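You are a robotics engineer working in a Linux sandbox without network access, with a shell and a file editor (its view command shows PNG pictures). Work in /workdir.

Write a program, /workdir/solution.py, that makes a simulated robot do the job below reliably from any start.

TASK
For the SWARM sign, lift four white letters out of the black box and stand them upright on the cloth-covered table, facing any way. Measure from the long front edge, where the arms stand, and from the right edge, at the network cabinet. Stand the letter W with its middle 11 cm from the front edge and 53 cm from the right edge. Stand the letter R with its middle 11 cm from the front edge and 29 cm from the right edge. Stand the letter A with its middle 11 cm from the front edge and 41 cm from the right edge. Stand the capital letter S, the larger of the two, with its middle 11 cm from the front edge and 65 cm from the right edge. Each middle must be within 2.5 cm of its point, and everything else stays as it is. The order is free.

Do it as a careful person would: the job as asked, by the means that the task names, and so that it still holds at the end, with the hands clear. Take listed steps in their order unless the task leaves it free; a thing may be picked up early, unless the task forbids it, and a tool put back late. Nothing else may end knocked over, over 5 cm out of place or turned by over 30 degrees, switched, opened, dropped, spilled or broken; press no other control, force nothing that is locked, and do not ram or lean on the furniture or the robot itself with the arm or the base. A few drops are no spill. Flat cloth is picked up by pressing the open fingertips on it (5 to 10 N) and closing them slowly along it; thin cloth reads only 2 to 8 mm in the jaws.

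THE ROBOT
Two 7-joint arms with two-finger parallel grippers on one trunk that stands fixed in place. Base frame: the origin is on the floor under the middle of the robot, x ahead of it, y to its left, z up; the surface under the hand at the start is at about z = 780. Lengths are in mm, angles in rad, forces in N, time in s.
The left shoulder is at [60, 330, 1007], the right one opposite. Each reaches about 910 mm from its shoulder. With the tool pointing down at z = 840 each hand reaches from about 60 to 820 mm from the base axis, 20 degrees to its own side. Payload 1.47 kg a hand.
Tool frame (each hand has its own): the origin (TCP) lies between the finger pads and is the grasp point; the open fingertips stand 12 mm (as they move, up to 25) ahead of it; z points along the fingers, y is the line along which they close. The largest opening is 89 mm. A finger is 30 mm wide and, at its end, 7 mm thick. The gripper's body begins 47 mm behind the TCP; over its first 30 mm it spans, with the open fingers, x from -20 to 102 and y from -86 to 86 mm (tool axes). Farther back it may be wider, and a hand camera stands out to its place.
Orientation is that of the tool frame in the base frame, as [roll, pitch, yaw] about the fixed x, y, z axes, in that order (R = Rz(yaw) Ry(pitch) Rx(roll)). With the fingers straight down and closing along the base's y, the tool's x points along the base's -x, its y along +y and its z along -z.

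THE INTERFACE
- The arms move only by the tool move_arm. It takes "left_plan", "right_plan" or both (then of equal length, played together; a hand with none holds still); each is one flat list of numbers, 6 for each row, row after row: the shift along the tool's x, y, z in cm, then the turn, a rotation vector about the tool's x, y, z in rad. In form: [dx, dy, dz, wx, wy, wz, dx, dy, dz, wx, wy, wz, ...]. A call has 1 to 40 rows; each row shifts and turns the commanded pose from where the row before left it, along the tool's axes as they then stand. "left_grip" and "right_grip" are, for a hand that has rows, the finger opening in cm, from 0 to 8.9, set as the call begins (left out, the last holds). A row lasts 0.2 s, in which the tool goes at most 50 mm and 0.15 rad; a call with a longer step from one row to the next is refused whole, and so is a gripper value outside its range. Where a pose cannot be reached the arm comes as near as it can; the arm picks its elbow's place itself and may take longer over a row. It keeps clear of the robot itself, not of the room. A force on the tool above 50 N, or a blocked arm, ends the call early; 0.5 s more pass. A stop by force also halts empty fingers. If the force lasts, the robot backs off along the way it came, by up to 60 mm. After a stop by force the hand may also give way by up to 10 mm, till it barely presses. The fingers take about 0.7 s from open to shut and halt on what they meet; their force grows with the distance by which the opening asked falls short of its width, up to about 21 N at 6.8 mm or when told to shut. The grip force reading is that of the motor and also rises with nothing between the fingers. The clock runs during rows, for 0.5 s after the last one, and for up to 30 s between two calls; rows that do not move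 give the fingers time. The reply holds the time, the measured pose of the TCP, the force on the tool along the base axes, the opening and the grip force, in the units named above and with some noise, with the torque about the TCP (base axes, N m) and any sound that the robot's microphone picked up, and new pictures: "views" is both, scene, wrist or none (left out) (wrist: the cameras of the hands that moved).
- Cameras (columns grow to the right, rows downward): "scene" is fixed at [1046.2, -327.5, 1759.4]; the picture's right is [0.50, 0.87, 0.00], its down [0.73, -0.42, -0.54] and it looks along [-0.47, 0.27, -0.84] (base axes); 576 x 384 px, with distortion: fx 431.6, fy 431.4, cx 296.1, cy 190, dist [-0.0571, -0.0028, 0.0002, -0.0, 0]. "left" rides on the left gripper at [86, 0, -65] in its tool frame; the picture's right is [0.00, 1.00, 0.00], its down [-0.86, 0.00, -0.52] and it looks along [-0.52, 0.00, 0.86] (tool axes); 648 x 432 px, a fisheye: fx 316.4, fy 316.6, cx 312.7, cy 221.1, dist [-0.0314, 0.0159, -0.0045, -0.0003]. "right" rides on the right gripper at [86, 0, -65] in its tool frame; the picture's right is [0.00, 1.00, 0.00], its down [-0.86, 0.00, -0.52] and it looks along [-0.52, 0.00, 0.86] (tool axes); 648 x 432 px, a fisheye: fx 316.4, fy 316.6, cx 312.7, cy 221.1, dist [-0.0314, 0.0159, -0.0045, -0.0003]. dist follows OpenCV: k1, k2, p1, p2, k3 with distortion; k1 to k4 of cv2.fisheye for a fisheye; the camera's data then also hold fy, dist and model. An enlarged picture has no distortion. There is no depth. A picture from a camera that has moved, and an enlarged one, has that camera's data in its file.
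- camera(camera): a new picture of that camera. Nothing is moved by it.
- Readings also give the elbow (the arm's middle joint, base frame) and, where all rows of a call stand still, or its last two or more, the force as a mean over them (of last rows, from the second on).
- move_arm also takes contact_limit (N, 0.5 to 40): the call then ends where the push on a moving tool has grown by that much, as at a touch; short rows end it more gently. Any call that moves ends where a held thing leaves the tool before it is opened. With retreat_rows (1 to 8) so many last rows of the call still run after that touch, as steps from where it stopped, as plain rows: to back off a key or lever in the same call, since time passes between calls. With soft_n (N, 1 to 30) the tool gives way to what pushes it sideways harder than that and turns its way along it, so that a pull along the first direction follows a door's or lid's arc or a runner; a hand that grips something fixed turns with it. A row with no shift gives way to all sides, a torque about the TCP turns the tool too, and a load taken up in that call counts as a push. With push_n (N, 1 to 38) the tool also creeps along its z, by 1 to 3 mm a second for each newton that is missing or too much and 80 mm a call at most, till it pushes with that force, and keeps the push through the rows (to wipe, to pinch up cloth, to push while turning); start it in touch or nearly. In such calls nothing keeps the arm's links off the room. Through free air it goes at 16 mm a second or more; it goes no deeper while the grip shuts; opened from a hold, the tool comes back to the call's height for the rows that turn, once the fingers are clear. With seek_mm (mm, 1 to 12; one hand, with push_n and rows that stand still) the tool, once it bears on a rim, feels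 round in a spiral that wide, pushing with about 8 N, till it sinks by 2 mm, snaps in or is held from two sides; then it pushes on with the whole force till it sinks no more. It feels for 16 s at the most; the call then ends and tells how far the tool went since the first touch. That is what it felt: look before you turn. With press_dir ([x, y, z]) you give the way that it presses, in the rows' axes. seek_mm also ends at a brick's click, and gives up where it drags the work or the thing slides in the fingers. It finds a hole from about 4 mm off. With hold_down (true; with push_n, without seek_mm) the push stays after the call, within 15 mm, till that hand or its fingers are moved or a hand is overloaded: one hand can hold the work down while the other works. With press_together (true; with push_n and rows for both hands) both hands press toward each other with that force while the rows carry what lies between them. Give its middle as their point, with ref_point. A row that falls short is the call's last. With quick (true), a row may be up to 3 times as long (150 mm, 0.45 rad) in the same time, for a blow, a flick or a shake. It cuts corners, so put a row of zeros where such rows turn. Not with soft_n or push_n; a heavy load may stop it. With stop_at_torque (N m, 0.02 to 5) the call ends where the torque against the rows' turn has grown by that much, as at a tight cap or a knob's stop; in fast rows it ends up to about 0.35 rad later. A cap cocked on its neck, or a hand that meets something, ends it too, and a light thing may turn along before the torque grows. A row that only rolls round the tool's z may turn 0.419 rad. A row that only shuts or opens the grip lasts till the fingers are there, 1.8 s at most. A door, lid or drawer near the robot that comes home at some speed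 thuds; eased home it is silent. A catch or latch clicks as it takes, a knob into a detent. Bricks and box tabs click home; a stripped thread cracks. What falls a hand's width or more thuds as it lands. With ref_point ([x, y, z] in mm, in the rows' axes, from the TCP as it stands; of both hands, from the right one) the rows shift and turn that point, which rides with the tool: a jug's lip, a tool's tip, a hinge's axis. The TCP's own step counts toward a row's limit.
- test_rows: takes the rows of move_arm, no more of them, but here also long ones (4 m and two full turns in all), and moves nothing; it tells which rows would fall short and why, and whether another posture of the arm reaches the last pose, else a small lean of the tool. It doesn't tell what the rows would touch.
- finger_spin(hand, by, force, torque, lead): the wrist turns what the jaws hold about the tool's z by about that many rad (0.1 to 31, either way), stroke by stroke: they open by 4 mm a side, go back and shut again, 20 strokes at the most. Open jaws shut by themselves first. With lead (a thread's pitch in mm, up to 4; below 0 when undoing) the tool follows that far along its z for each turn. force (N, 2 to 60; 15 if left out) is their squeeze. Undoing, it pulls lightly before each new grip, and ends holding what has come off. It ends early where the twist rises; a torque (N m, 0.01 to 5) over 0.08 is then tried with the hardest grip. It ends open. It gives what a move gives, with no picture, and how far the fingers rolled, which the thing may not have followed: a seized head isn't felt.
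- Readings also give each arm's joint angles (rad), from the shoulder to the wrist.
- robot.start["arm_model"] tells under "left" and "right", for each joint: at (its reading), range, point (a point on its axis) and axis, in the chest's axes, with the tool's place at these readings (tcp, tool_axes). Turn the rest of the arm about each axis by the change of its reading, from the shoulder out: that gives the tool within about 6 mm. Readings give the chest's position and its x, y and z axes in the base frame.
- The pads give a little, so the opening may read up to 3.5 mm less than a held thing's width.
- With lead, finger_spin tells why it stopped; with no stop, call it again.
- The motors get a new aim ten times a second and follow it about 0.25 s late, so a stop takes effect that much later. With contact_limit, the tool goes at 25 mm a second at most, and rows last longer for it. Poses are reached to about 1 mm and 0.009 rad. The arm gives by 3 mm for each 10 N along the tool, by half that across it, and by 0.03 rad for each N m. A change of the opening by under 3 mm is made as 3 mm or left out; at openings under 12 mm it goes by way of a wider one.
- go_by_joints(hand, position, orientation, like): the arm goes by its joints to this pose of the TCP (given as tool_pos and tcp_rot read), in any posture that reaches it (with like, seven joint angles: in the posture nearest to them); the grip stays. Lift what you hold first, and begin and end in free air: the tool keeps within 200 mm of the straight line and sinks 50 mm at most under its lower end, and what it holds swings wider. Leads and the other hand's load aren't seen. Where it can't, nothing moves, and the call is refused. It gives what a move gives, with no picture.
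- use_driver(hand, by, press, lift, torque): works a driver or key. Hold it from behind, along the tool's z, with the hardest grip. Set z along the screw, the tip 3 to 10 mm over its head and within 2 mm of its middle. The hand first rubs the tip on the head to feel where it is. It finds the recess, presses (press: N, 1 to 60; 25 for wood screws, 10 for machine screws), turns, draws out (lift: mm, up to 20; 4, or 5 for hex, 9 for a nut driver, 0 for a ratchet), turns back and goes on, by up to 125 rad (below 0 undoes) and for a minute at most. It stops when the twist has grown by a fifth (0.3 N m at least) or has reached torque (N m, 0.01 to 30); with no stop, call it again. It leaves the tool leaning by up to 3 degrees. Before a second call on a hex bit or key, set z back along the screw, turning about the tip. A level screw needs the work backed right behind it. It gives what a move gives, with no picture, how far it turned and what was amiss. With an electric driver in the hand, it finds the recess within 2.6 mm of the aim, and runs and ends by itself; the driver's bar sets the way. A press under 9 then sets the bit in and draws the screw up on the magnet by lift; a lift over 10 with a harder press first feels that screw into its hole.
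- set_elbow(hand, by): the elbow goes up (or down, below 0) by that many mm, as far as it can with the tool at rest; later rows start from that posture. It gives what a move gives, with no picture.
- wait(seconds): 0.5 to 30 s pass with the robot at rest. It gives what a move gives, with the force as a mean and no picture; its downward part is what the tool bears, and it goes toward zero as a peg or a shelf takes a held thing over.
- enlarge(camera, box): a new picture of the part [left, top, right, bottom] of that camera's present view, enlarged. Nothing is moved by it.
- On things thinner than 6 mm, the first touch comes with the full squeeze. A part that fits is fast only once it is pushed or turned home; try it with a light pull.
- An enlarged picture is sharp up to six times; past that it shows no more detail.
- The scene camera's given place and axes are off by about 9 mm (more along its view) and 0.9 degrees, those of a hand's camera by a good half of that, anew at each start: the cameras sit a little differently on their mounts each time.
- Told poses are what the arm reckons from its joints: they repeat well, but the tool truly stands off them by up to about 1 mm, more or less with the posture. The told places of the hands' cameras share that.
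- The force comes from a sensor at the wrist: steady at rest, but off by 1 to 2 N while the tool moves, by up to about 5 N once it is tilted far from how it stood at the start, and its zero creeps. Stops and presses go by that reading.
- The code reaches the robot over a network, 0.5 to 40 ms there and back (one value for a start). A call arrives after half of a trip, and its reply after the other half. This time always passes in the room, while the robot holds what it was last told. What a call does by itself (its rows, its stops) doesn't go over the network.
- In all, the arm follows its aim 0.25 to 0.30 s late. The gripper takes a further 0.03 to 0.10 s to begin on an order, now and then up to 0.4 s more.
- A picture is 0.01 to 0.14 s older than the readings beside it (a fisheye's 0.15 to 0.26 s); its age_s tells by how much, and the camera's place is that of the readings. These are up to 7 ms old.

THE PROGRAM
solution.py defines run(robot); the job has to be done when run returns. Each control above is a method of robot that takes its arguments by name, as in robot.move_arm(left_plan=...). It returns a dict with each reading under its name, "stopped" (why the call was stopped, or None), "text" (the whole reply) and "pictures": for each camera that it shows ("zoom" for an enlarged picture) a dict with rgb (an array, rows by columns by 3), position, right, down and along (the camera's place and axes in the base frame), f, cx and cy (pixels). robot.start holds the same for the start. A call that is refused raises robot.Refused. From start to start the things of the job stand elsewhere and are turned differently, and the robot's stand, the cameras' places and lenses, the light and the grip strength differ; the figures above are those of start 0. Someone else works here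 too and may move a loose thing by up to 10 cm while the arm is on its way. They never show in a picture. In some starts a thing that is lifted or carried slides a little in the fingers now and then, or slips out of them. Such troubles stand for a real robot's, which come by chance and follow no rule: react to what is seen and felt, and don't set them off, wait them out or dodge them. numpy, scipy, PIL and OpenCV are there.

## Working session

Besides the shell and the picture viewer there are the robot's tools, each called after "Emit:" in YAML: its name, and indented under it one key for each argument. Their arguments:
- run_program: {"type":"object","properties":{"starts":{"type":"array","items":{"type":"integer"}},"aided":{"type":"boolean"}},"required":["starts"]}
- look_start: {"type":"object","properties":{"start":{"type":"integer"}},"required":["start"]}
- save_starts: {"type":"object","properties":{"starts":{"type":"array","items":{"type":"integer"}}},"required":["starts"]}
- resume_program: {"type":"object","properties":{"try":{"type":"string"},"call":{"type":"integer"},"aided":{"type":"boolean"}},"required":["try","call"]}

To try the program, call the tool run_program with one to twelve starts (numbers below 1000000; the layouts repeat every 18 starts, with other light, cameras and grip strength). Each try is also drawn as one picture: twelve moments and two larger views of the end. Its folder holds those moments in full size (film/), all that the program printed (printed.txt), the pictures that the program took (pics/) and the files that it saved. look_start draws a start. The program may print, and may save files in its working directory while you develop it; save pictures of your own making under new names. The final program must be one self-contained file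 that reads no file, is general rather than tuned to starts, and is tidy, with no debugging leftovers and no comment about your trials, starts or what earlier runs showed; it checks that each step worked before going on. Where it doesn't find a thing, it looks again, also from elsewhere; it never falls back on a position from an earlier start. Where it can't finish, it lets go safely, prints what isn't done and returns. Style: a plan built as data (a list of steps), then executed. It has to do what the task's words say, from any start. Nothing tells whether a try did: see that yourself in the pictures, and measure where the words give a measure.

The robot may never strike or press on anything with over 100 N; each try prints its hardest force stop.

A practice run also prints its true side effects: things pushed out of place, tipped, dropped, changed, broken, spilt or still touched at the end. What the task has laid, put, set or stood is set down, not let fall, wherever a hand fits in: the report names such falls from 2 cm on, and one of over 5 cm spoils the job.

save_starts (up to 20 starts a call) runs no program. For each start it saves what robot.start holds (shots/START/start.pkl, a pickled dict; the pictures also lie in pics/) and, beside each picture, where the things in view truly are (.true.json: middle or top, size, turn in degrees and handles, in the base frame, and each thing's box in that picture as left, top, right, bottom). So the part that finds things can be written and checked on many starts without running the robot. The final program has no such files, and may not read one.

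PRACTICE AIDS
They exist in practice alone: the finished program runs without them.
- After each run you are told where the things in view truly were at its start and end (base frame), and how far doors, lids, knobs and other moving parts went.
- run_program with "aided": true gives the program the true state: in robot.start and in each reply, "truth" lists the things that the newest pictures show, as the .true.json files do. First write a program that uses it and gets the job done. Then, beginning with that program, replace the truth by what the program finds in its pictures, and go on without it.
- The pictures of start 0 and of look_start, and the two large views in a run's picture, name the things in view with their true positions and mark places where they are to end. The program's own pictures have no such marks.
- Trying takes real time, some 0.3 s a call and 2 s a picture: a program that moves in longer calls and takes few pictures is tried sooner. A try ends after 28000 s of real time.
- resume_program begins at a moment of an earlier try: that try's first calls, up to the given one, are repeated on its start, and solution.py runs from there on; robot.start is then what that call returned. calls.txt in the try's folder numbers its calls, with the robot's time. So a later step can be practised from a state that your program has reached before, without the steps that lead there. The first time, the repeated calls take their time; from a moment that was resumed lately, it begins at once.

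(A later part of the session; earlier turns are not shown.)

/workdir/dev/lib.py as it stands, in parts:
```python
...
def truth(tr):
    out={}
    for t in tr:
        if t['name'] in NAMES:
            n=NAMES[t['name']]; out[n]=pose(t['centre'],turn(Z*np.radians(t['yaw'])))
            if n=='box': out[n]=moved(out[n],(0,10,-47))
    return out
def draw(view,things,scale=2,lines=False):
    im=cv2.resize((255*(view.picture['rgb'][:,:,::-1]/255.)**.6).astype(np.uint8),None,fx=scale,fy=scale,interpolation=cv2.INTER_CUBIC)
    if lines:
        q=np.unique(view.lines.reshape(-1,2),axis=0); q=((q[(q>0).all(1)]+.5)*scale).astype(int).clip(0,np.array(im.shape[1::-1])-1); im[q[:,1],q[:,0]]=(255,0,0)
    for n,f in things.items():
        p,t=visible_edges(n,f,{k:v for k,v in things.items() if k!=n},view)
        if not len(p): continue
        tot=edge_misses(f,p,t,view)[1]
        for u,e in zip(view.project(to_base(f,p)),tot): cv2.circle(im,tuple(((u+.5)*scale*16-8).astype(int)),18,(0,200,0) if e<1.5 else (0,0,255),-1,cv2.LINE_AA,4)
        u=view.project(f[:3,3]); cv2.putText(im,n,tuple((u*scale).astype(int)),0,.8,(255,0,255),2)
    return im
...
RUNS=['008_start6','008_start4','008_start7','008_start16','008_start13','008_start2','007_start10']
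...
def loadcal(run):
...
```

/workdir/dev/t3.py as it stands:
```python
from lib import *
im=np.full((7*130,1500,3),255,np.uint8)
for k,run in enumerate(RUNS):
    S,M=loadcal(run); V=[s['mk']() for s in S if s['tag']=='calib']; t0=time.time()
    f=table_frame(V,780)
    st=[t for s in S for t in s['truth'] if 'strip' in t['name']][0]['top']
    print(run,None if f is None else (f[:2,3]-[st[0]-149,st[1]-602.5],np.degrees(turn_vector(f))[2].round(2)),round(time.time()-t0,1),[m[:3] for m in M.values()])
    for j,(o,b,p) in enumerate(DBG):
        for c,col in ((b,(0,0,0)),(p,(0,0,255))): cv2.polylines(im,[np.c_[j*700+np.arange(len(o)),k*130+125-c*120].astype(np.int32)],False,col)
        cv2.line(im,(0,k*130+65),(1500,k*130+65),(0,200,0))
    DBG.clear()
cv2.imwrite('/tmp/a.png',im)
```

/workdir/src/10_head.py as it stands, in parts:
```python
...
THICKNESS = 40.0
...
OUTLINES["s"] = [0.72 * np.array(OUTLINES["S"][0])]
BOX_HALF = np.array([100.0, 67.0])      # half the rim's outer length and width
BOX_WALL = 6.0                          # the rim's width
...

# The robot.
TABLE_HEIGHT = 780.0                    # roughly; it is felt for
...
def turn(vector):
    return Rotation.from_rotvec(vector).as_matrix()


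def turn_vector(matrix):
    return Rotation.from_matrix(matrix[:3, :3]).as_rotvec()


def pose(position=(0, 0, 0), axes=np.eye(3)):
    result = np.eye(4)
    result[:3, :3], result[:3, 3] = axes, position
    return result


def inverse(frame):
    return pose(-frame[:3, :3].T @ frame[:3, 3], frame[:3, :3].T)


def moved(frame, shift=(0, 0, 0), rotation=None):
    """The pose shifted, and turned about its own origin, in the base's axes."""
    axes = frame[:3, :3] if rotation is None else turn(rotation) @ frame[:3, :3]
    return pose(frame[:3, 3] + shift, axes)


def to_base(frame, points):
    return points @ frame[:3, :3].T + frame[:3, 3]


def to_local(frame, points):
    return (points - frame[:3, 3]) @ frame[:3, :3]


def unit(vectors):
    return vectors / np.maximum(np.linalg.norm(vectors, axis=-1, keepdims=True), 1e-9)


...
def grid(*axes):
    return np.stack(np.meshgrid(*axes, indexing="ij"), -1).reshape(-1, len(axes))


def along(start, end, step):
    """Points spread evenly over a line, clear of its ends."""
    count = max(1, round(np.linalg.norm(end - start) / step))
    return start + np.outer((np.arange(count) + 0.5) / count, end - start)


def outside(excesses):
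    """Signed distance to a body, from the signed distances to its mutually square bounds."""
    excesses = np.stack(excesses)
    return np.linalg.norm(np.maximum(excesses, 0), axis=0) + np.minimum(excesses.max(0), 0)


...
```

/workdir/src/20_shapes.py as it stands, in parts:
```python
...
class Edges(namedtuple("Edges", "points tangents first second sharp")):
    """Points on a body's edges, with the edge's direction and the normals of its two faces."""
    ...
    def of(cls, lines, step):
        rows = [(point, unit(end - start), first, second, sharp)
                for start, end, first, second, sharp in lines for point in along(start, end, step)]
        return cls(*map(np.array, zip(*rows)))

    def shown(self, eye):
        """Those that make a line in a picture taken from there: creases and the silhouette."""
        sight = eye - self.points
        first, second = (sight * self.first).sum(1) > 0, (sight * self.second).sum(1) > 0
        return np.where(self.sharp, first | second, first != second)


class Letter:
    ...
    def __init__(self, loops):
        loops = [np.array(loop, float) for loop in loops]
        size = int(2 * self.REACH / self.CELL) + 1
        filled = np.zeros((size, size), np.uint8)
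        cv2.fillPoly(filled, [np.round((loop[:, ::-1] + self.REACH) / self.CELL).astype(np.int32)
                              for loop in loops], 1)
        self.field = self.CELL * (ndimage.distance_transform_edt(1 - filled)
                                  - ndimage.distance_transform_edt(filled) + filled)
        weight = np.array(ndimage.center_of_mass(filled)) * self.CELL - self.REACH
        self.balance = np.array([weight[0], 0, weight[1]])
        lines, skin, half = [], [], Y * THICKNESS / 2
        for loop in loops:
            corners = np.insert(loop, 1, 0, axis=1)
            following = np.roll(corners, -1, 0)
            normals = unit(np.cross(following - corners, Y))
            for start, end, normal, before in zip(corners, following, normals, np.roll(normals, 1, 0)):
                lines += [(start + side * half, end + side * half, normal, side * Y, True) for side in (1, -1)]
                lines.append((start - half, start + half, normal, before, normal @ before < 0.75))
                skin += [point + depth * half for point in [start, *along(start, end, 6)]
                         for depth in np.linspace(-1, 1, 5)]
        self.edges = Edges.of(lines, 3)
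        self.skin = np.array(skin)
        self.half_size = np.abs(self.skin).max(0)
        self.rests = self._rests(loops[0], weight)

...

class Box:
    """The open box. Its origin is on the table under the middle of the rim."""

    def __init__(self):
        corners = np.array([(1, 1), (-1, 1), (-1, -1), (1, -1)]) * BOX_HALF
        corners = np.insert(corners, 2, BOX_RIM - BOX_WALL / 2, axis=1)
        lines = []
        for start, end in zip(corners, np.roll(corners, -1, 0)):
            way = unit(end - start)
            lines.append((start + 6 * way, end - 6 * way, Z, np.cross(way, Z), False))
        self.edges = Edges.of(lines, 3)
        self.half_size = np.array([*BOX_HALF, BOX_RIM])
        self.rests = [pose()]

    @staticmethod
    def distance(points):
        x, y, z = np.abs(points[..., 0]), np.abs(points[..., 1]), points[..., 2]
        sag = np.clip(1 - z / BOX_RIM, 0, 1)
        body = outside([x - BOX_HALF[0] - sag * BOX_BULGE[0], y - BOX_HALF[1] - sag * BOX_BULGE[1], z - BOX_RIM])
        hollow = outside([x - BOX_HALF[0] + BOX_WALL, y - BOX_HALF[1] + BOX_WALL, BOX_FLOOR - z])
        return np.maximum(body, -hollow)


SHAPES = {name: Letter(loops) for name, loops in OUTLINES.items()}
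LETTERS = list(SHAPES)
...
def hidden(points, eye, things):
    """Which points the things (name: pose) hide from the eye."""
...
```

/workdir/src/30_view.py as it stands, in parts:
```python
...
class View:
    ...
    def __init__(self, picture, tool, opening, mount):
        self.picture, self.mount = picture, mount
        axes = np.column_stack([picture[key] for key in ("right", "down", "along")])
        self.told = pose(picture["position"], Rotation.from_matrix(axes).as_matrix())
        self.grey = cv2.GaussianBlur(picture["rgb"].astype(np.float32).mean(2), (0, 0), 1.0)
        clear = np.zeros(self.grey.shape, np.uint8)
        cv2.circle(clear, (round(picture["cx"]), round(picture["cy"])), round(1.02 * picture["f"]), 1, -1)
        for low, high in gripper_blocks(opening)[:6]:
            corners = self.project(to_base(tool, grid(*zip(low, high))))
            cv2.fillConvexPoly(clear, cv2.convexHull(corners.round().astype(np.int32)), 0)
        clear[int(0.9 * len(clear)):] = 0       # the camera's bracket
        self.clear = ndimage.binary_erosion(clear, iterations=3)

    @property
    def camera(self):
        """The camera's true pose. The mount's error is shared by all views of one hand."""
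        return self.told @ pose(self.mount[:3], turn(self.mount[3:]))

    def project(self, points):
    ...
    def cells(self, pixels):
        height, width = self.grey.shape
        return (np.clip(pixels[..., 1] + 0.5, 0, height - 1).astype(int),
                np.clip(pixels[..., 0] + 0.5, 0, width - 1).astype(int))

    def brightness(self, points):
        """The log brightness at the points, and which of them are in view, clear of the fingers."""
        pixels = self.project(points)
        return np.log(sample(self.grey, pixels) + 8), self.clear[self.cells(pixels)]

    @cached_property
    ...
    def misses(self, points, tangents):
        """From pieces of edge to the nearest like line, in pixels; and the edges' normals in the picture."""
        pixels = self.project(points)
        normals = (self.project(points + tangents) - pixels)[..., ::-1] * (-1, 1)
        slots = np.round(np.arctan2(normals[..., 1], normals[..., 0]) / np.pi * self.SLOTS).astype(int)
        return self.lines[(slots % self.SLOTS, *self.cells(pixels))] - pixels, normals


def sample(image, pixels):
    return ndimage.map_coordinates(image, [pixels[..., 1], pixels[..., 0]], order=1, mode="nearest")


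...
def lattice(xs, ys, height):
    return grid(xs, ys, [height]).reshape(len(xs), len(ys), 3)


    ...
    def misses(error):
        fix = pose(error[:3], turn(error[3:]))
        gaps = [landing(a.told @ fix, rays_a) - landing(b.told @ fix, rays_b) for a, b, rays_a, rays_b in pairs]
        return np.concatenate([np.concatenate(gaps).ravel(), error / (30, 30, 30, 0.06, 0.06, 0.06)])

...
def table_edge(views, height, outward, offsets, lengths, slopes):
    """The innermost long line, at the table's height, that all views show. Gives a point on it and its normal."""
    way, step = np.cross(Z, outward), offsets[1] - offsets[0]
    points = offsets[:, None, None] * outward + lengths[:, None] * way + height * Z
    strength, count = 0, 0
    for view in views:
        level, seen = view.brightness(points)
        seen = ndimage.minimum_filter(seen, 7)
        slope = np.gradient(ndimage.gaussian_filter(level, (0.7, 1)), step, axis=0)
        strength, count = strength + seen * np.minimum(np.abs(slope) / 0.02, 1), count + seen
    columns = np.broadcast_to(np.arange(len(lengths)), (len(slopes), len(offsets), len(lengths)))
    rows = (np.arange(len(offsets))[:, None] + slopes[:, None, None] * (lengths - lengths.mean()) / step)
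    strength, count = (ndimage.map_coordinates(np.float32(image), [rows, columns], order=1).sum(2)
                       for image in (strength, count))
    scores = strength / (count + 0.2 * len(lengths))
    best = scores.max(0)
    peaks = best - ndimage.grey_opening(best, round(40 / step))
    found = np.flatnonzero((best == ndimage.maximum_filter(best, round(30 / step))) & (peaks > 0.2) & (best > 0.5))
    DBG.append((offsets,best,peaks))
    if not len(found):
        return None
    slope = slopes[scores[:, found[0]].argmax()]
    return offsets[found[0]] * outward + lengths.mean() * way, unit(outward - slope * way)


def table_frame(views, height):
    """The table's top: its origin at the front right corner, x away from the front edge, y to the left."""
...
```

View /tmp/a.png

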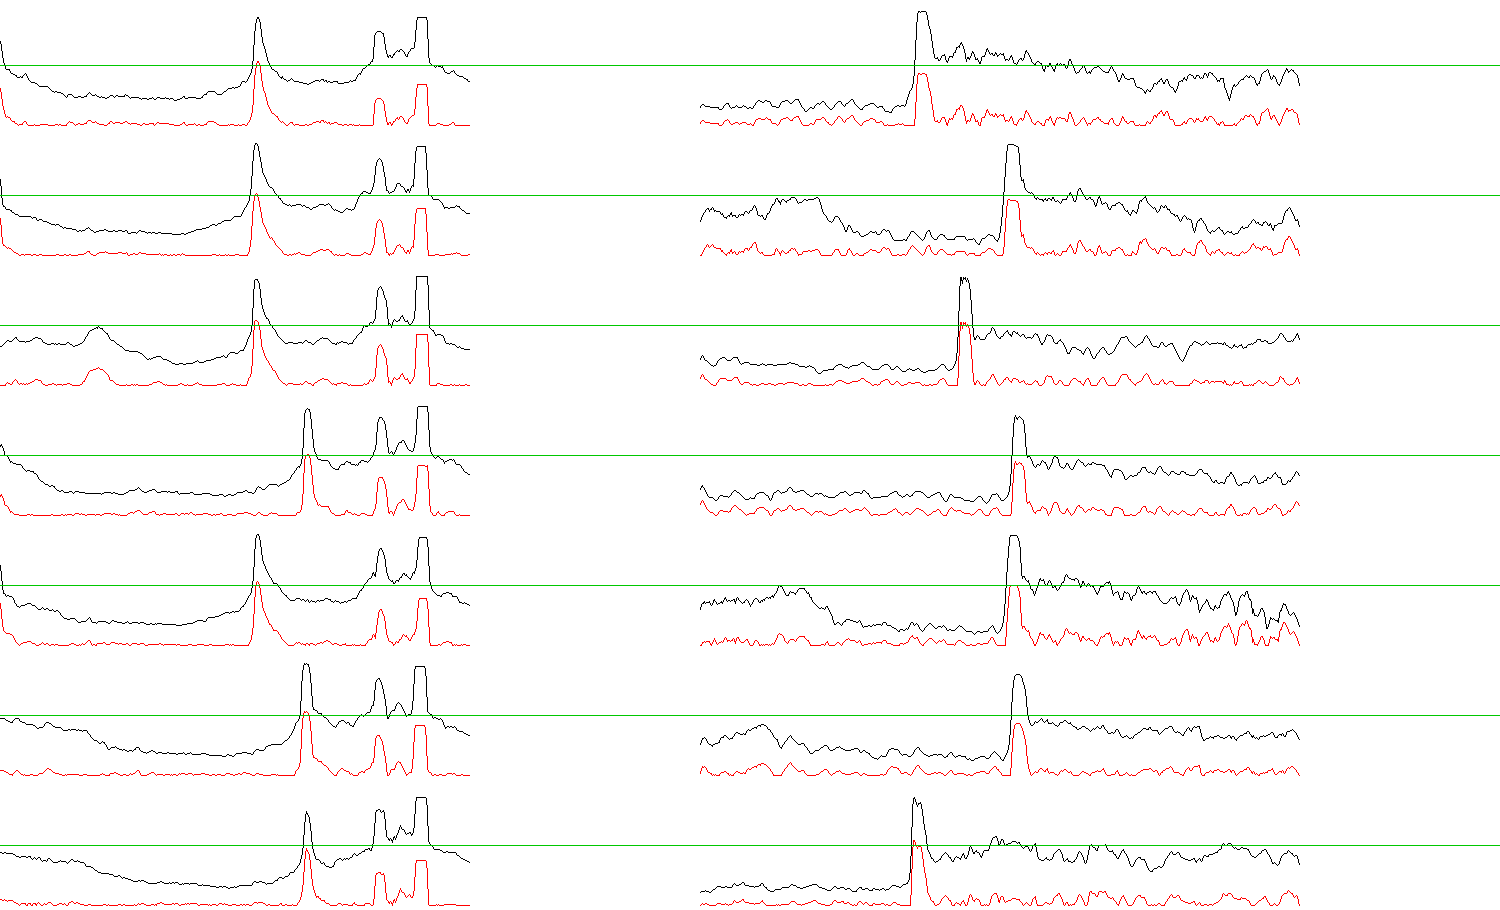

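```bash
cd /workdir && python - <<'E'
s=open('src/30_view.py').read()
s=s.replace("""        slope = np.gradient(ndimage.gaussian_filter(level, (0.7, 1)), step, axis=0)
        strength, count = strength + seen * np.minimum(np.abs(slope) / 0.02, 1), count + seen""","""        slope = np.abs(np.gradient(ndimage.gaussian_filter(level, (0.7, 1)), step, axis=0))
        strength, count = strength + seen * slope / (slope + 0.01), count + seen""")
s=s.replace("[rows, columns], order=1).sum(2)","[rows, columns], order=1, mode=\"nearest\").sum(2)")
s=s.replace("(peaks > 0.2) & (best > 0.5))","(peaks > 0.22) & (best > 0.58))")
open('src/30_view.py','w').write(s)
s=open('src/20_shapes.py').read()
a=s.index('class Box:'); b=s.index('SHAPES = ')
s=s[:a]+'''class Box:
    """The open box. Its origin is on the table under the middle of the rim."""

    def __init__(self):
        lines = []
        for half, side in ((BOX_HALF, 1), (BOX_HALF - BOX_WALL, -1)):
            corners = np.insert(np.array([(1, 1), (-1, 1), (-1, -1), (1, -1)]) * half, 2, BOX_RIM, axis=1)
            for start, end in zip(corners, np.roll(corners, -1, 0)):
                way = unit(end - start)
                lines.append((start + 6 * way, end - 6 * way, Z, side * np.cross(way, Z), side < 0))
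        self.edges = Edges.of(lines, 3)
        self.half_size = np.array([*BOX_HALF, BOX_RIM])
        self.rests = [pose()]

    @staticmethod
    def distance(points):
        x, y, z = np.abs(points[..., 0]), np.abs(points[..., 1]), points[..., 2]
        sag = np.clip(1 - z / BOX_RIM, 0, 1)
        body = outside([x - BOX_HALF[0] - sag * BOX_BULGE[0], y - BOX_HALF[1] - sag * BOX_BULGE[1], z - BOX_RIM])
        hollow = outside([x - BOX_HALF[0] + BOX_WALL, y - BOX_HALF[1] + BOX_WALL, BOX_FLOOR - z])
        return np.maximum(body, -hollow)


'''+s[b:]
open('src/20_shapes.py','w').write(s)
E
cd dev; sed -i "s/^    DBG.clear()/    print('    ',[(b.max().round(2),b[np.flatnonzero((b==ndimage.maximum_filter(b,30))\&(p>.22)\&(b>.58))[:1]],p[np.flatnonzero((b==ndimage.maximum_filter(b,30))\&(p>.22)\&(b>.58))[:1]]) for o,b,p in DBG]); DBG.clear()/; s/,\[m\[:3\] for m in M.values()\])/)/" t3.py; python t3.py | sed 's/np.float..//g; s/dtype=float32//g; s/array//g'
cat > t4.py <<'E'
from lib import *
# rim cross-sections: brightness on the plane z=873 across each side, per view
im=np.full((4*230,4*480,3),255,np.uint8)
for r,run in enumerate(['008_start16','008_start2','007_start10','008_start7']):
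    S,M=loadcal(run); B=[s for s in S if s['tag']=='box']; V=[s['mk']() for s in B]; T=truth(B[0]['truth'])
    d=np.mean([fit(n,T[n],{k:v for k,v in T.items() if k!=n},V)[0][:3,3]-T[n][:3,3] for n in 'WAS'],0)
    c=T['box'][:3,3]+d
    for k,(o,h) in enumerate([(X,67),(-X,67),(Y,100),(-Y,100)]):
        off=np.arange(-12,12,.05); L={0:np.arange(-80,80.),1:np.arange(-80,0.),2:np.arange(40,55.),3:np.r_[-55:-30,35:55]*1.}[k]
        P=c+o*(h+off)[:,None,None]+(Y if k<2 else X)*L[:,None]+Z*93
        for v,col in zip(V,[(255,0,0),(0,150,0),(0,0,255),(0,0,0)]):
            l=v.brightness(P)[0].mean(1)
            cv2.polylines(im,[np.c_[k*480+np.arange(480),r*230+220-(l-2.1).clip(0,3)*70].astype(np.int32)],False,col)
        for t in range(-12,12,2): cv2.line(im,(k*480+240+t*20,r*230+(200 if t else 0)),(k*480+240+t*20,r*230+228),(150,150,150))
cv2.imwrite('/tmp/a.png',im)
E
rm /tmp/a.png; python t4.py
```

```text
008_start6 (([2. , 1.5]), (-0.0)) 1.6
     [((0.86), ([0.76], ), ([0.4], )), ((0.83), ([0.83], ), ([0.47], ))]
008_start4 (([5.08, 3.96]), (0.23)) 0.8
     [((0.86), ([0.8], ), ([0.4], )), ((0.78), ([0.78], ), ([0.46], ))]
008_start7 (([2. , 1.5]), (-0.0)) 0.7
     [((0.87), ([0.75], ), ([0.4], )), ((0.8), ([0.8], ), ([0.45], ))]
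008_start16 (([1. , 3.5]), (-0.0)) 1.6
     [((0.87), ([0.73], ), ([0.37], )), ((0.76), ([0.76], ), ([0.41], ))]
008_start13 (([ 1. , -0.5]), (-0.0)) 0.7
     [((0.87), ([0.78], ), ([0.4], )), ((0.81), ([0.81], ), ([0.43], ))]
008_start2 (([3. , 3.5]), (-0.0)) 0.7
     [((0.87), ([0.78], ), ([0.41], )), ((0.77), ([0.77], ), ([0.41], ))]
007_start10 (([4. , 1.5]), (-0.0)) 1.0
     [((0.87), ([0.64], ), ([0.33], )), ((0.78), ([0.78], ), ([0.43], ))]
```

View /tmp/a.png

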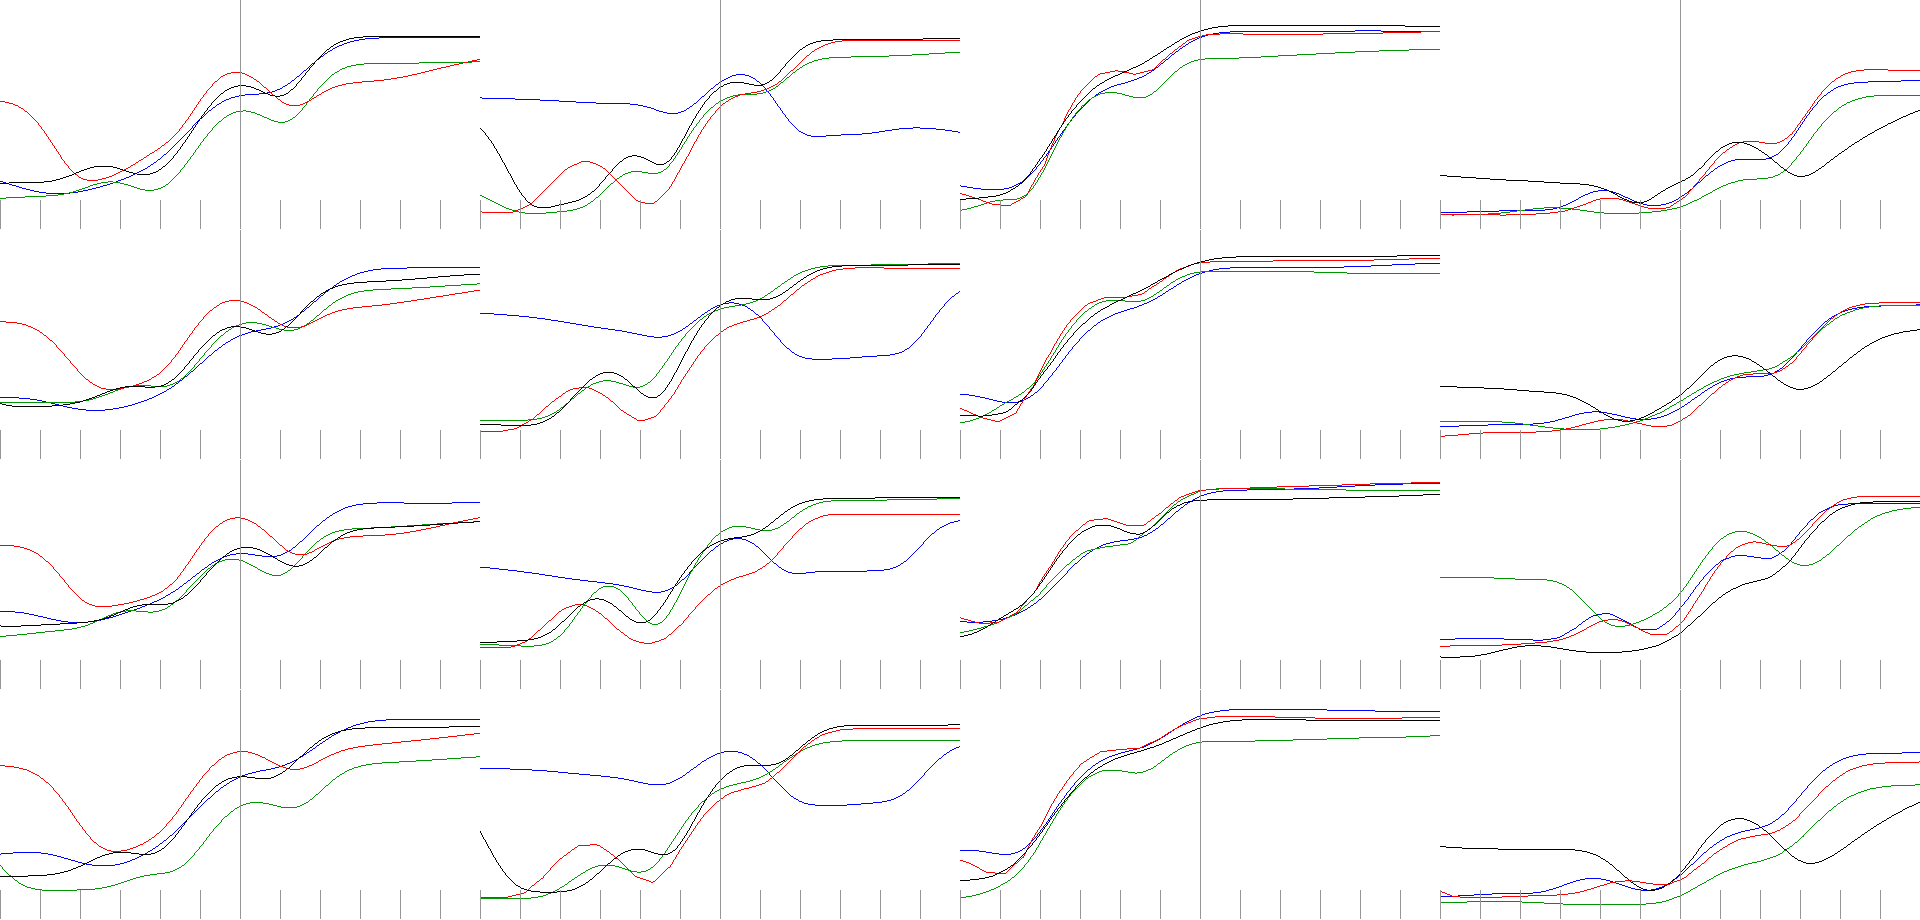

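```bash
cd /workdir && python - <<'E'
s=open('src/10_head.py').read()
a=s.index('BOX_HALF ='); b=s.index('# The robot.')
s=s[:a]+'''BOX_HALF = np.array([102.0, 70.7])      # half the rim's outer length and width
BOX_WALL = 5.7                          # the rim's width
BOX_BULGE = np.array([16.0, 3.0])       # how far the sides may stand out below the rim
BOX_FLOOR, BOX_RIM = 42.0, 93.5         # heights over the table

'''+s[b:]
open('src/10_head.py','w').write(s)
s=open('src/30_view.py').read()
s=s.replace("(peaks > 0.22) & (best > 0.58))","(peaks > 0.2) & (best > 0.52))")
s=s.replace('''    def brightness(self, points):
        """The log brightness at the points, and which of them are in view, clear of the fingers."""
        pixels = self.project(points)
        return np.log(sample(self.grey, pixels) + 8), self.clear[self.cells(pixels)]
''','''    def brightness(self, points):
        """The log brightness at the points, the cloth's being 0, and which of them are in view."""
        pixels = self.project(points)
        return np.log((sample(self.grey, pixels) + 8) / (self.cloth + 8)), self.clear[self.cells(pixels)]
''')
s=s.replace("        self.clear = ndimage.binary_erosion(clear, iterations=3)\n","        self.clear = ndimage.binary_erosion(clear, iterations=3)\n        self.cloth = np.percentile(self.grey[self.clear], 60)\n")
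open('src/30_view.py','w').write(s)
s=open('src/20_shapes.py').read()
s=s.replace('''        lines, skin, half = [], [], Y * THICKNESS / 2
''','''        lines, skin, half = [], [], Y * THICKNESS / 2
        inner = grid(np.arange(-40, 40, 5.0), [0], np.arange(-40, 40, 5.0))
        inner = inner[self.distance(inner) < -3]
        patches = [(point + side * half, side * Y) for point in inner for side in (1, -1)]
''')
s=s.replace('''                         for depth in np.linspace(-1, 1, 5)]
''','''                         for depth in np.linspace(-1, 1, 5)]
                patches += [(point + depth * half, normal) for point in along(start, end, 7)
                            for depth in (-0.75, 0, 0.75)]
''')
s=s.replace('''        self.skin = np.array(skin)
''','''        self.skin = np.array(skin)
        self.patches, self.normals = map(np.array, zip(*patches))
''')
s=s.replace("        self.balance = np.array([weight[0], 0, weight[1]])\n","        self.balance = np.insert(weight, 1, 0)\n")
open('src/20_shapes.py','w').write(s)
s=open('dev/lib.py').read()
s=s.replace("(0,10,-47)","(0,6.2,-47)")
open('dev/lib.py','w').write(s)
E
cd dev; cat > t5.py <<'E'
from lib import *
for run in RUNS:
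    S,M=loadcal(run)
    for tag in (['box'] if run[2]=='8' else ['box','hover letter w','around letter w','hover letter r','around letter r','around capital letter s']):
        B=[s for s in S if s['tag']==tag][:4 if tag=='box' else 1]; V=[s['mk']() for s in B]; T=truth(B[0]['truth'])
        out=[]; br={k:[] for k in range(5)}
        for n in T:
            o={k:v for k,v in T.items() if k!=n}
            f,sc=fit(n,T[n],o,V); out.append(f"{n} {(f[:2,3]-T[n][:2,3]).round(1)} {np.degrees(turn_vector(f@inverse(T[n])))[2]:.1f} {sc:.2f}")
            if n=='box': continue
            sh=SHAPES[n]; P=to_base(f,sh.patches); N=sh.normals@f[:3,:3].T
            for v in V:
                eye=v.camera[:3,3]; l,seen=v.brightness(P); ok=seen&((unit(eye-P)*N).sum(1)>.2)&~hidden(P+N,eye,T)
                for k,(a,b) in enumerate([(.95,2),(.8,.95),(.6,.8),(.2,.6),(-.1,.2)]): br[k]+=list(l[ok&(N[:,2]>a)&(N[:,2]<=b)])
        print(run[4:],tag,' | '.join(out)); print('        ',[round(v.cloth) for v in V],*[np.percentile(b,[5,50]) for b in br.values() if b])
E
python t5.py
```

```text
start6 box W [-0.3  0.7] 0.1 0.87 | R [-0.3 -0.2] 0.4 0.74 | A [-0.3  0.3] -0.0 0.90 | S [-0.5  0.1] -0.1 0.83 | s [-0.7  0.6] 0.4 0.78 | box [-0.6  0.3] 0.0 0.81
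         [65, 63, 75, 60] [0.67 1.08] [0.28 1.06] [0.45 0.92] [-0.89  0.08] [-0.91  0.01]
start4 box W [1.5 1.6] -0.0 0.85 | R [1.3 1.2] 0.6 0.75 | A [1.3 1.3] -0.7 0.87 | S [1.4 1.2] -0.1 0.83 | s [1.1 1.2] -0.2 0.75 | box [1.3 1.4] -0.1 0.80
         [91, 64, 93, 86] [0.62 0.95] [0.86 0.95] [0.7 0.9] [-0.56  0.37] [-0.87 -0.01]
start7 box W [ 0.3 -0.2] -0.2 0.87 | R [ 0.3 -0.1] 0.2 0.82 | A [ 0.1 -0.3] -0.5 0.85 | S [ 0.4 -0.2] -0.3 0.85 | s [ 0.1 -0.5] -0.1 0.76 | box [0.2 0.3] -0.1 0.83
         [124, 81, 113, 106] [0.51 0.66] [0.61 0.66] [0.57 0.65] [-0.51  0.31] [-1.21 -0.04]
start16 box W [-0.3  0.4] -0.0 0.91 | R [-0.2  0.4] -0.1 0.82 | A [-0.1  0.3] 0.1 0.85 | S [-0.1  0.3] -0.2 0.85 | s [-0.4  0.2] -0.2 0.85 | box [-0.3  0.4] -0.0 0.85
         [102, 87, 107, 111] [0.48 0.81] [0.42 0.81] [0.56 0.8 ] [-0.81  0.32] [-1.4 -0. ]
start13 box W [ 0.  -2.3] -0.1 0.85 | R [ 0.2 -2.5] 0.2 0.83 | A [-0.  -2.5] -0.8 0.84 | S [-0.1 -2.6] 0.1 0.88 | s [-0.2 -2.6] -0.1 0.80 | box [-0.1 -2.5] -0.1 0.83
         [101, 106, 103, 97] [0.58 0.75] [0.23 0.75] [0.61 0.72] [-0.5   0.33] [-1.17 -0.08]
start2 box W [-0.4  0.7] -0.0 0.88 | R [-0.1  0.7] 0.1 0.75 | A [-0.3  0.5] -0.4 0.83 | S [-0.4  0.6] 0.0 0.88 | s [-0.7  0.4] -0.1 0.76 | box [-0.4  0.7] -0.1 0.84
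         [107, 103, 107, 106] [0.59 0.81] [0.42 0.8 ] [0.63 0.78] [-0.5  0.3] [-1.01 -0.07]
start10 box W [0.4 0.9] -0.0 0.88 | R [0.4 0.6] -0.1 0.76 | A [0.2 0.6] -0.4 0.87 | S [0.2 0.6] 0.1 0.88 | s [-0.   0.9] 0.0 0.76 | box [0.2 0.6] -0.1 0.88
         [119, 111, 119, 112] [0.66 0.71] [0.28 0.7 ] [0.17 0.69] [-0.66  0.08] [-0.86  0.11]
start10 hover letter w W [-0.4  0.5] -0.3 0.78 | R [2.9 0.5] 5.5 0.60 | A [-0.1  0.1] 0.2 0.78 | S [-0.4 -0.7] 0.4 0.64 | s [-1.5 -0.6] -4.1 0.33 | box [-0.4  0.2] -0.2 0.73
         [108] [-0.55  0.68] [-2.1   0.17] [0.81 0.81] [-0.13  0.37] [-2.22 -0.83]
start10 around letter w W [-0.3  0.8] 0.0 0.76 | R [0. 0.] 0.0 0.00 | A [0.2 0.7] -2.0 0.48 | S [0. 0.] 0.0 0.00 | s [-1.1 -0.4] 2.5 0.22 | box [-0.3  0.4] -0.2 0.70
         [95] [-1.11  0.68] [0.02 0.13] [-1.86 -1.02]
start10 hover letter r W [0. 0.] 0.0 0.00 | R [-0.3  1.3] -0.1 0.77 | A [0. 0.] 0.0 0.00 | S [-0.4  1.3] 0.3 0.70 | s [-0.3  0.9] 0.9 0.80 | box [-0.5  1.5] -0.5 0.68
         [101] [-0.95  0.52] [0.45 0.72] [0.6  0.77] [-1.61  0.54] [0.17 0.35]
start10 around letter r W [0. 0.] 0.0 0.00 | R [-0.4  0.8] 0.0 0.70 | A [0. 0.] 0.0 0.00 | S [-0.3  0.6] -0.2 0.79 | s [-0.4  0.5] 0.6 0.78 | box [-0.9 -0.3] -0.1 0.68
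         [104] [-0.83  0.5 ] [0.38 0.73] [0.61 0.77] [-1.61  0.55] [-0.67  0.37]
start10 around capital letter s W [0. 0.] 0.0 0.00 | R [0. 0.] 0.0 0.00 | A [0. 0.] 0.0 0.00 | S [-0.2  0.9] -1.4 0.74 | s [-0.5  0.5] -0.1 0.73 | box [-0.6  1. ] 0.1 0.65
         [75] [-0.02  0.97] [0.6  0.93] [0.51 0.95] [0.63 0.86] [0.45 0.75]
```

```bash
cd /workdir && cat > src/40_fit.py <<'E'
# ---------------------------------------------------------------------------- finding things

def without(things, *names):
    return {name: frame for name, frame in things.items() if name not in names}


def clearance(points, things):
    """How far each point is from the nearest of the things; below 0 inside one."""
    return np.min([np.full(points.shape[:-1], 99.0)]
                  + [SHAPES[name].distance(to_local(frame, points)) for name, frame in things.items()], 0)


def edges_seen(name, frame, others, eye):
    """The points and directions, in the thing's own frame, of the edges that show from the eye."""
    edges = SHAPES[name].edges
    edges = Edges(*(column[edges.shown(to_local(frame, eye))] for column in edges))
    slant = np.abs((unit(to_local(frame, eye) - edges.points) * edges.tangents).sum(1))
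    lifted = to_base(frame, edges.points + 0.3 * unit(edges.first + edges.second))
    keep = (slant < 0.93) & ~hidden(lifted, eye, {**others, name: frame})
    return edges.points[keep], edges.tangents[keep]


def edge_misses(frame, points, tangents, view):
    """How far, in pixels, each edge point is from a like line: across the edge, and in all."""
    offsets, normals = view.misses(to_base(frame, points), tangents @ frame[:3, :3].T)
    normals = unit(normals)
    across, lengthwise = (offsets * normals).sum(1), (offsets * normals[:, ::-1]) @ (1, -1)
    return across, np.hypot(across, np.maximum(np.abs(lengthwise) - 1, 0)), normals


def fit(name, frame, others, views, free=False, tolerances=(4, 2, 1)):
    """Draws a pose onto the lines in the views. Unless free, it only slides and turns on the level.

    Returns the pose and the share of its edges that the views show."""
    freedoms = [0, 1, 2, 3, 4, 5] if free else [0, 1, 5]
    damping = np.diag(np.array([0.5, 0.5, 0.5, 400, 400, 400])[freedoms])
    for tolerance in tolerances:
        edges = []
        for view in views:
            points, tangents = edges_seen(name, frame, others, view.camera[:3, 3])
            seen = view.brightness(to_base(frame, points))[1]
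            edges.append((points[seen], tangents[seen], view))
        for _ in range(3):
            normal, pull = damping.copy(), 0
            for points, tangents, view in edges:
                across, total, normals = edge_misses(frame, points, tangents, view)
                places = to_base(frame, points)
                pixels = view.project(places + np.array([0 * X, X, Y, Z])[:, None])
                push = ((pixels[1:] - pixels[0]) * normals).sum(2).T
                effect = np.hstack([push, np.cross(places - frame[:3, 3], push)])[:, freedoms]
                weights = 1 / (1 + (total / tolerance) ** 2) ** 2
                normal += effect.T @ (effect * weights[:, None])
                pull = pull + effect.T @ (weights * across)
            change = np.zeros(6)
            change[freedoms] = np.linalg.solve(normal, pull)
            frame = moved(frame, change[:3], change[3:])
    totals = np.concatenate([edge_misses(frame, *entry)[1] for entry in edges])
    return frame, np.exp(-(totals / 1.5) ** 2 / 2).sum() / (len(totals) + 10 * len(views))


def thinned(array, count):
    return array[np.linspace(0, len(array) - 1, min(count, len(array))).astype(int)]


def scan(name, attitude, spots, views, count, white=None):
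    """Tries an attitude at all spots and all turns about the vertical. Gives the best (score, pose) pairs."""
    shape, zenith = SHAPES[name], 1e4 * Z
    points, tangents = (thinned(part, 48) for part in edges_seen(name, attitude, {}, zenith))
    if white:
        rise = shape.normals @ attitude[2, :3]
        rise[hidden(to_base(attitude, shape.patches + shape.normals), zenith, {name: attitude})] = -1
        tops = thinned(shape.patches[rise > rise.max() - 0.12], 12)
    tried = []
    for yaw in np.radians(np.arange(0, 360, 9)):
        frame = pose(axes=turn(yaw * Z)) @ attitude
        places = spots[white(spots[:, None] + to_base(frame, tops)).mean(1) > 0.8] if white else spots
        if len(places):
            edge, ways = places[:, None] + to_base(frame, points), tangents @ frame[:3, :3].T
            scores = np.mean([1 / (1 + (view.misses(edge, ways)[0] ** 2).sum(2) / 9) for view in views], (0, 2))
            tried += [(scores[k], moved(frame, places[k])) for k in np.argsort(-scores)[:count]]
    return distinct(tried, count)


def apart(first, second):
    """A measure, in mm, of how much two poses of a letter differ."""
    return np.linalg.norm(first[:3, 3] - second[:3, 3]) + 20 * np.linalg.norm(first[:3, :3] - second[:3, :3])


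def distinct(rated, count):
    chosen = []
    for score, frame in sorted(rated, key=lambda entry: -entry[0]):
        if len(chosen) < count and all(apart(frame, other) > 16 for _, other in chosen):
            chosen.append((score, frame))
    return chosen


def spot_box(views, table):
    """Roughly where the box is: the largest patch over the table that no view shows as cloth."""
    points = to_base(table, lattice(np.arange(40.0, 700, 5), np.arange(40.0, 1150, 5), BOX_RIM - 20))
    levels, seen = map(np.array, zip(*(view.brightness(points) for view in views)))
    odd = (seen * np.where(levels < -0.6, 1, np.where(levels > 0.35, 1, -1))).sum(0) / (seen.sum(0) + 0.5)
    odd = ndimage.gaussian_filter(odd, 9)
    return points[np.unravel_index(odd.argmax(), odd.shape)] if odd.max() > 0 else None


def find_box(views, near, table):
    spots = grid(np.arange(-48.0, 49, 6), np.arange(-48.0, 49, 6), [0]) + (*near[:2], table[2, 3])
    fits = [fit("box", frame, {}, views, tolerances=(8, 4, 2, 1)) for _, frame in scan("box", pose(), spots, views, 6)]
    frame, score = max(fits, key=lambda entry: entry[1])
    return frame if score > 0.5 else None


def floor_under(points, things, table):
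    """The height of the box's floor under points within its rim, else that of the table."""
    within = (np.abs(to_local(things["box"], points)[..., :2]) < BOX_HALF).all(-1)
    return table[2, 3] + BOX_FLOOR * within


class Whiteness:
    """A block of space about a point, marked where nearly all views show something white."""
    CELL, HALF, HEIGHT = 3.0, 165.0, 170.0

    def __init__(self, views, centre, table):
        self.origin = np.array([centre[0] - self.HALF, centre[1] - self.HALF, table[2, 3]])
        axes = [np.arange(0, size, self.CELL) for size in (2 * self.HALF, 2 * self.HALF, self.HEIGHT)]
        points = grid(*axes) + self.origin
        count, white = 0, 0
        for view in views:
            level, seen = view.brightness(points)
            count, white = count + seen, white + (seen & (level > 0.25))
        self.marks = (white >= np.maximum(0.7 * count, min(2, len(views)))).reshape([len(axis) for axis in axes])
        self.points = points[self.marks.ravel()]

    def __call__(self, points):
        cells = np.clip((points - self.origin) / self.CELL + 0.5, 0, np.array(self.marks.shape) - 1).astype(int)
        return self.marks[cells[..., 0], cells[..., 1], cells[..., 2]]
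E
cat >> src/40_fit.py <<'E'


def spots_near(points, things, table):
    """Places on the floor beneath and around the points."""
    cells = np.unique(np.round(points[:, :2] / 4), axis=0)
    cells = np.unique((cells[:, None] + grid(*[np.arange(-3, 4)] * 2)).reshape(-1, 2), axis=0)
    spots = np.insert(4 * cells, 2, 0, axis=1)
    spots[:, 2] = floor_under(spots, things, table)
    return spots
E
cd dev; sed -i 's/p,t=visible_edges(n,f,{k:v for k,v in things.items() if k!=n},view)/p,t=edges_seen(n,f,without(things,n),view.camera[:3,3])/' lib.py
cat > t6.py <<'E'
from lib import *
for run in RUNS:
    S,M=loadcal(run); C=[s['mk']() for s in S if s['tag']=='calib']; table=table_frame(C,780)
    B=[s for s in S if s['tag']=='box']; V=[s['mk']() for s in B]; T=truth(B[0]['truth']); [v.lines for v in V]
    t0=time.time(); c=spot_box(C,table); t1=time.time(); box=find_box(V,c,table); t2=time.time()
    print(run,c[:2]-T['box'][:2,3],box[:3,3]-T['box'][:3,3],np.degrees(turn_vector(box))[2].round(1),round(t1-t0,1),round(t2-t1,1))
    th={'box':box}; w=Whiteness(V,c,table); sp=spots_near(w.points[w.points[:,2]>floor_under(w.points,th,table)+25],th,table); print('  ',len(w.points),len(sp),round(time.time()-t2,1))
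    for n in LETTERS:
        t0=time.time(); G=scan(n,SHAPES[n].rests[0],sp,V,4,w); t1=time.time()
        F=[fit(n,g,th,V) for _,g in G]
        print('   ',n,round(t1-t0,1),round(time.time()-t1,1),' | '.join(f"{a:.2f} {s:.2f} d{np.linalg.norm(f[:3,3]-T[n][:3,3]):.0f} r{np.degrees(np.linalg.norm(turn_vector(f@inverse(T[n])))):.0f}" for (a,_),(f,s) in zip(G,F)))
E
python t6.py
```

```text
Traceback (most recent call last):
  File "/workdir/dev/t6.py", line 6, in <module>
    print(run,c[:2]-T['box'][:2,3],box[:3,3]-T['box'][:3,3],np.degrees(turn_vector(box))[2].round(1),round(t1-t0,1),round(t2-t1,1))
                                   ~~~^^^^^^
TypeError: 'NoneType' object is not subscriptable
```

```bash
cd /workdir/dev; cat > t7.py <<'E'
from lib import *
for run in RUNS:
    S,M=loadcal(run); C=[s['mk']() for s in S if s['tag']=='calib']; table=table_frame(C,780)
    B=[s for s in S if s['tag']=='box']; V=[s['mk']() for s in B]; T=truth(B[0]['truth'])
    c=spot_box(C,table); print(run,c,T['box'][:3,3],[round(v.cloth) for v in C])
E
python t7.py
```

```text
008_start6 [1057.  -379.   853.5] [690.  129.2 780. ] [68, 68, 72, 64, 67, 65, 76, 72]
008_start4 [1056.54  371.23  853.5 ] [ 690.  -174.8  780. ] [98, 86, 92, 90, 92, 79, 91, 89]
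008_start7 [1057.  -429.   853.5] [589.    0.2 780. ] [124, 116, 123, 106, 107, 69, 112, 112]
008_start16 [1006.   383.   853.5] [688.  -49.8 780. ] [92, 84, 83, 80, 103, 96, 100, 105]
008_start13 [1056.   374.   853.5] [ 690.  -162.8  780. ] [99, 97, 104, 105, 113, 91, 107, 105]
008_start2 [1008.  -477.   853.5] [ 640.  -119.8  780. ] [94, 94, 99, 89, 100, 91, 97, 110]
007_start10 [1009.  -378.   853.5] [640.  232.2 780. ] [117, 103, 115, 106, 128, 121, 119, 131]
```

```bash
cd /workdir; python - <<'E'
s=open('src/40_fit.py').read()
a=s.index('def spot_box'); b=s.index('def find_box')
s=s[:a]+'''def likely_box_places(views, table):
    """Places over the table where the views agree on white amid black, the likeliest first."""
    points = to_base(table, lattice(np.arange(0.0, 600, 5), np.arange(0.0, 1200, 5), BOX_RIM))
    levels, seen = map(np.array, zip(*(view.brightness(points) for view in views)))
    white, black = ((seen & marked).sum(0) / (seen.sum(0) + 1) for marked in (levels > 0.35, levels < -0.8))
    likeness = ndimage.gaussian_filter(white ** 2, 11) * ndimage.gaussian_filter(black ** 2, 11)
    peaks = (likeness == ndimage.maximum_filter(likeness, 30)) & (likeness > 0)
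    return points[peaks][np.argsort(-likeness[peaks])]


'''+s[b:]
s=s.replace("np.arange(-48.0, 49, 6), np.arange(-48.0, 49, 6), [0]","*[np.arange(-60.0, 61, 6)] * 2, [0]")
open('src/40_fit.py','w').write(s)
E
cd dev; sed -i 's/c=spot_box(C,table)/c=likely_box_places(C,table)[0]/' t6.py; python t6.py
```

```text
008_start6 [-3.  -8.2] [-0.61  0.3   0.  ] 90.0 0.1 1.4
   42855 1702 0.9
    W 0.2 0.3 0.78 0.84 d1 r180 | 0.77 0.84 d1 r0 | 0.46 0.84 d1 r0 | 0.43 0.84 d1 r180
    A 0.3 0.2 0.80 0.84 d0 r0 | 0.79 0.84 d0 r180 | 0.55 0.28 d14 r0 | 0.54 0.28 d14 r180
    R 0.2 0.2 0.71 0.68 d0 r0 | 0.58 0.51 d53 r4 | 0.56 0.56 d9 r180 | 0.55 0.55 d53 r176
    S 0.3 0.3 0.62 0.71 d0 r180 | 0.61 0.75 d0 r0 | 0.53 0.49 d56 r177 | 0.53 0.48 d56 r4
    s 0.3 0.3 0.61 0.70 d1 r0 | 0.61 0.69 d1 r180 | 0.52 0.36 d1 r92 | 0.49 0.31 d3 r97
008_start4 [-1.3   4.55] [1.29 1.38 0.  ] 89.9 0.1 1.5
   47884 1770 1.0
    W 0.2 0.3 0.72 0.82 d2 r180 | 0.72 0.82 d2 r0 | 0.59 0.50 d31 r179 | 0.58 0.50 d31 r1
    A 0.3 0.3 0.67 0.79 d2 r1 | 0.66 0.79 d2 r179 | 0.61 0.46 d101 r88 | 0.60 0.46 d101 r92
    R 0.2 0.3 0.67 0.70 d2 r1 | 0.60 0.51 d121 r0 | 0.59 0.52 d54 r176 | 0.56 0.52 d54 r4
    S 0.3 0.3 0.61 0.69 d2 r180 | 0.60 0.74 d2 r0 | 0.52 0.45 d63 r87 | 0.50 0.44 d68 r92
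    s 0.4 0.4 0.68 0.66 d2 r180 | 0.68 0.67 d2 r0 | 0.51 0.36 d62 r88 | 0.48 0.34 d63 r92
008_start7 [  8.  -14.2] [0.17 0.33 0.  ] -90.1 0.0 1.3
   47044 1691 1.0
    W 0.2 0.2 0.71 0.84 d0 r180 | 0.71 0.84 d0 r0 | 0.62 0.52 d30 r179 | 0.42 0.84 d0 r0
    A 0.2 0.2 0.79 0.77 d0 r0 | 0.78 0.77 d0 r180 | 0.58 0.46 d71 r89 | 0.58 0.46 d71 r91
    R 0.2 0.2 0.71 0.76 d0 r0 | 0.59 0.52 d118 r1 | 0.55 0.51 d54 r5 | 0.55 0.55 d53 r175
    S 0.2 0.3 0.63 0.78 d0 r0 | 0.61 0.75 d1 r180 | 0.56 0.52 d109 r4 | 0.54 0.45 d65 r94
    s 0.4 0.3 0.65 0.67 d1 r0 | 0.65 0.65 d1 r180 | 0.54 0.39 d3 r93 | 0.54 0.40 d3 r87
008_start16 [-2.  -7.2] [-0.26  0.38  0.  ] -90.1 0.1 1.5
   46585 1740 1.0
    W 0.2 0.3 0.74 0.87 d0 r180 | 0.74 0.87 d0 r0 | 0.60 0.55 d30 r180 | 0.50 0.56 d30 r0
    A 0.3 0.3 0.63 0.78 d0 r0 | 0.62 0.78 d0 r180 | 0.56 0.39 d46 r90 | 0.55 0.39 d46 r90
    R 0.2 0.2 0.73 0.74 d0 r0 | 0.58 0.53 d145 r0 | 0.57 0.55 d53 r5 | 0.56 0.53 d53 r176
    S 0.2 0.3 0.61 0.71 d0 r180 | 0.59 0.76 d0 r0 | 0.56 0.55 d108 r4 | 0.55 0.53 d112 r176
    s 0.4 0.2 0.70 0.74 d1 r0 | 0.69 0.72 d1 r180 | 0.52 0.49 d73 r93 | 0.52 0.29 d64 r87
008_start13 [-4.  11.8] [-0.09 -2.74  0.  ] -90.0 0.1 1.6
   45330 1710 1.0
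    W 0.2 0.3 0.63 0.82 d2 r0 | 0.63 0.82 d2 r180 | 0.58 0.50 d28 r1 | 0.58 0.50 d28 r179
    A 0.3 0.2 0.68 0.77 d3 r1 | 0.67 0.77 d3 r179 | 0.56 0.45 d73 r92 | 0.56 0.44 d73 r88
    R 0.2 0.3 0.70 0.77 d3 r0 | 0.55 0.57 d53 r4 | 0.49 0.53 d53 r176 | 0.49 0.56 d4 r180
    S 0.3 0.3 0.55 0.73 d3 r180 | 0.54 0.77 d3 r0 | 0.51 0.44 d67 r87 | 0.50 0.46 d111 r4
    s 0.4 0.3 0.65 0.70 d3 r0 | 0.65 0.69 d3 r179 | 0.49 0.38 d2 r91 | 0.49 0.38 d1 r94
008_start2 [-2.  -2.2] [-0.37  0.7   0.  ] 89.9 0.1 1.3
   48148 1733 0.7
    W 0.1 0.2 0.86 0.84 d1 r180 | 0.86 0.84 d1 r0 | 0.43 0.84 d1 r180 | 0.41 0.84 d1 r0
    A 0.2 0.2 0.70 0.75 d1 r0 | 0.69 0.75 d1 r180 | 0.58 0.46 d71 r94 | 0.58 0.45 d70 r88
    R 0.2 0.2 0.67 0.69 d1 r0 | 0.60 0.55 d53 r176 | 0.60 0.47 d118 r0 | 0.56 0.49 d53 r4
    S 0.2 0.2 0.65 0.78 d1 r0 | 0.64 0.72 d1 r180 | 0.54 0.42 d111 r4 | 0.52 0.46 d64 r94
    s 0.3 0.2 0.65 0.67 d1 r180 | 0.64 0.67 d1 r0 | 0.50 0.41 d74 r89 | 0.50 0.36 d2 r88
007_start10 [  4.  -20.2] [0.25 0.65 0.  ] 89.9 0.0 1.5
   42363 1700 0.6
    W 0.2 0.2 0.88 0.85 d1 r180 | 0.88 0.85 d1 r0 | 0.45 0.84 d1 r180 | 0.42 0.85 d1 r180
    A 0.2 0.2 0.82 0.80 d1 r0 | 0.81 0.80 d1 r180 | 0.62 0.42 d98 r88 | 0.62 0.42 d98 r92
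    R 0.1 0.3 0.72 0.70 d1 r0 | 0.59 0.50 d117 r0 | 0.59 0.55 d53 r176 | 0.59 0.50 d54 r4
    S 0.3 0.2 0.67 0.81 d1 r0 | 0.67 0.76 d0 r180 | 0.55 0.46 d110 r4 | 0.46 0.45 d54 r8
    s 0.2 0.2 0.63 0.69 d1 r180 | 0.63 0.69 d1 r0 | 0.53 0.44 d101 r87 | 0.50 0.52 d62 r3
```

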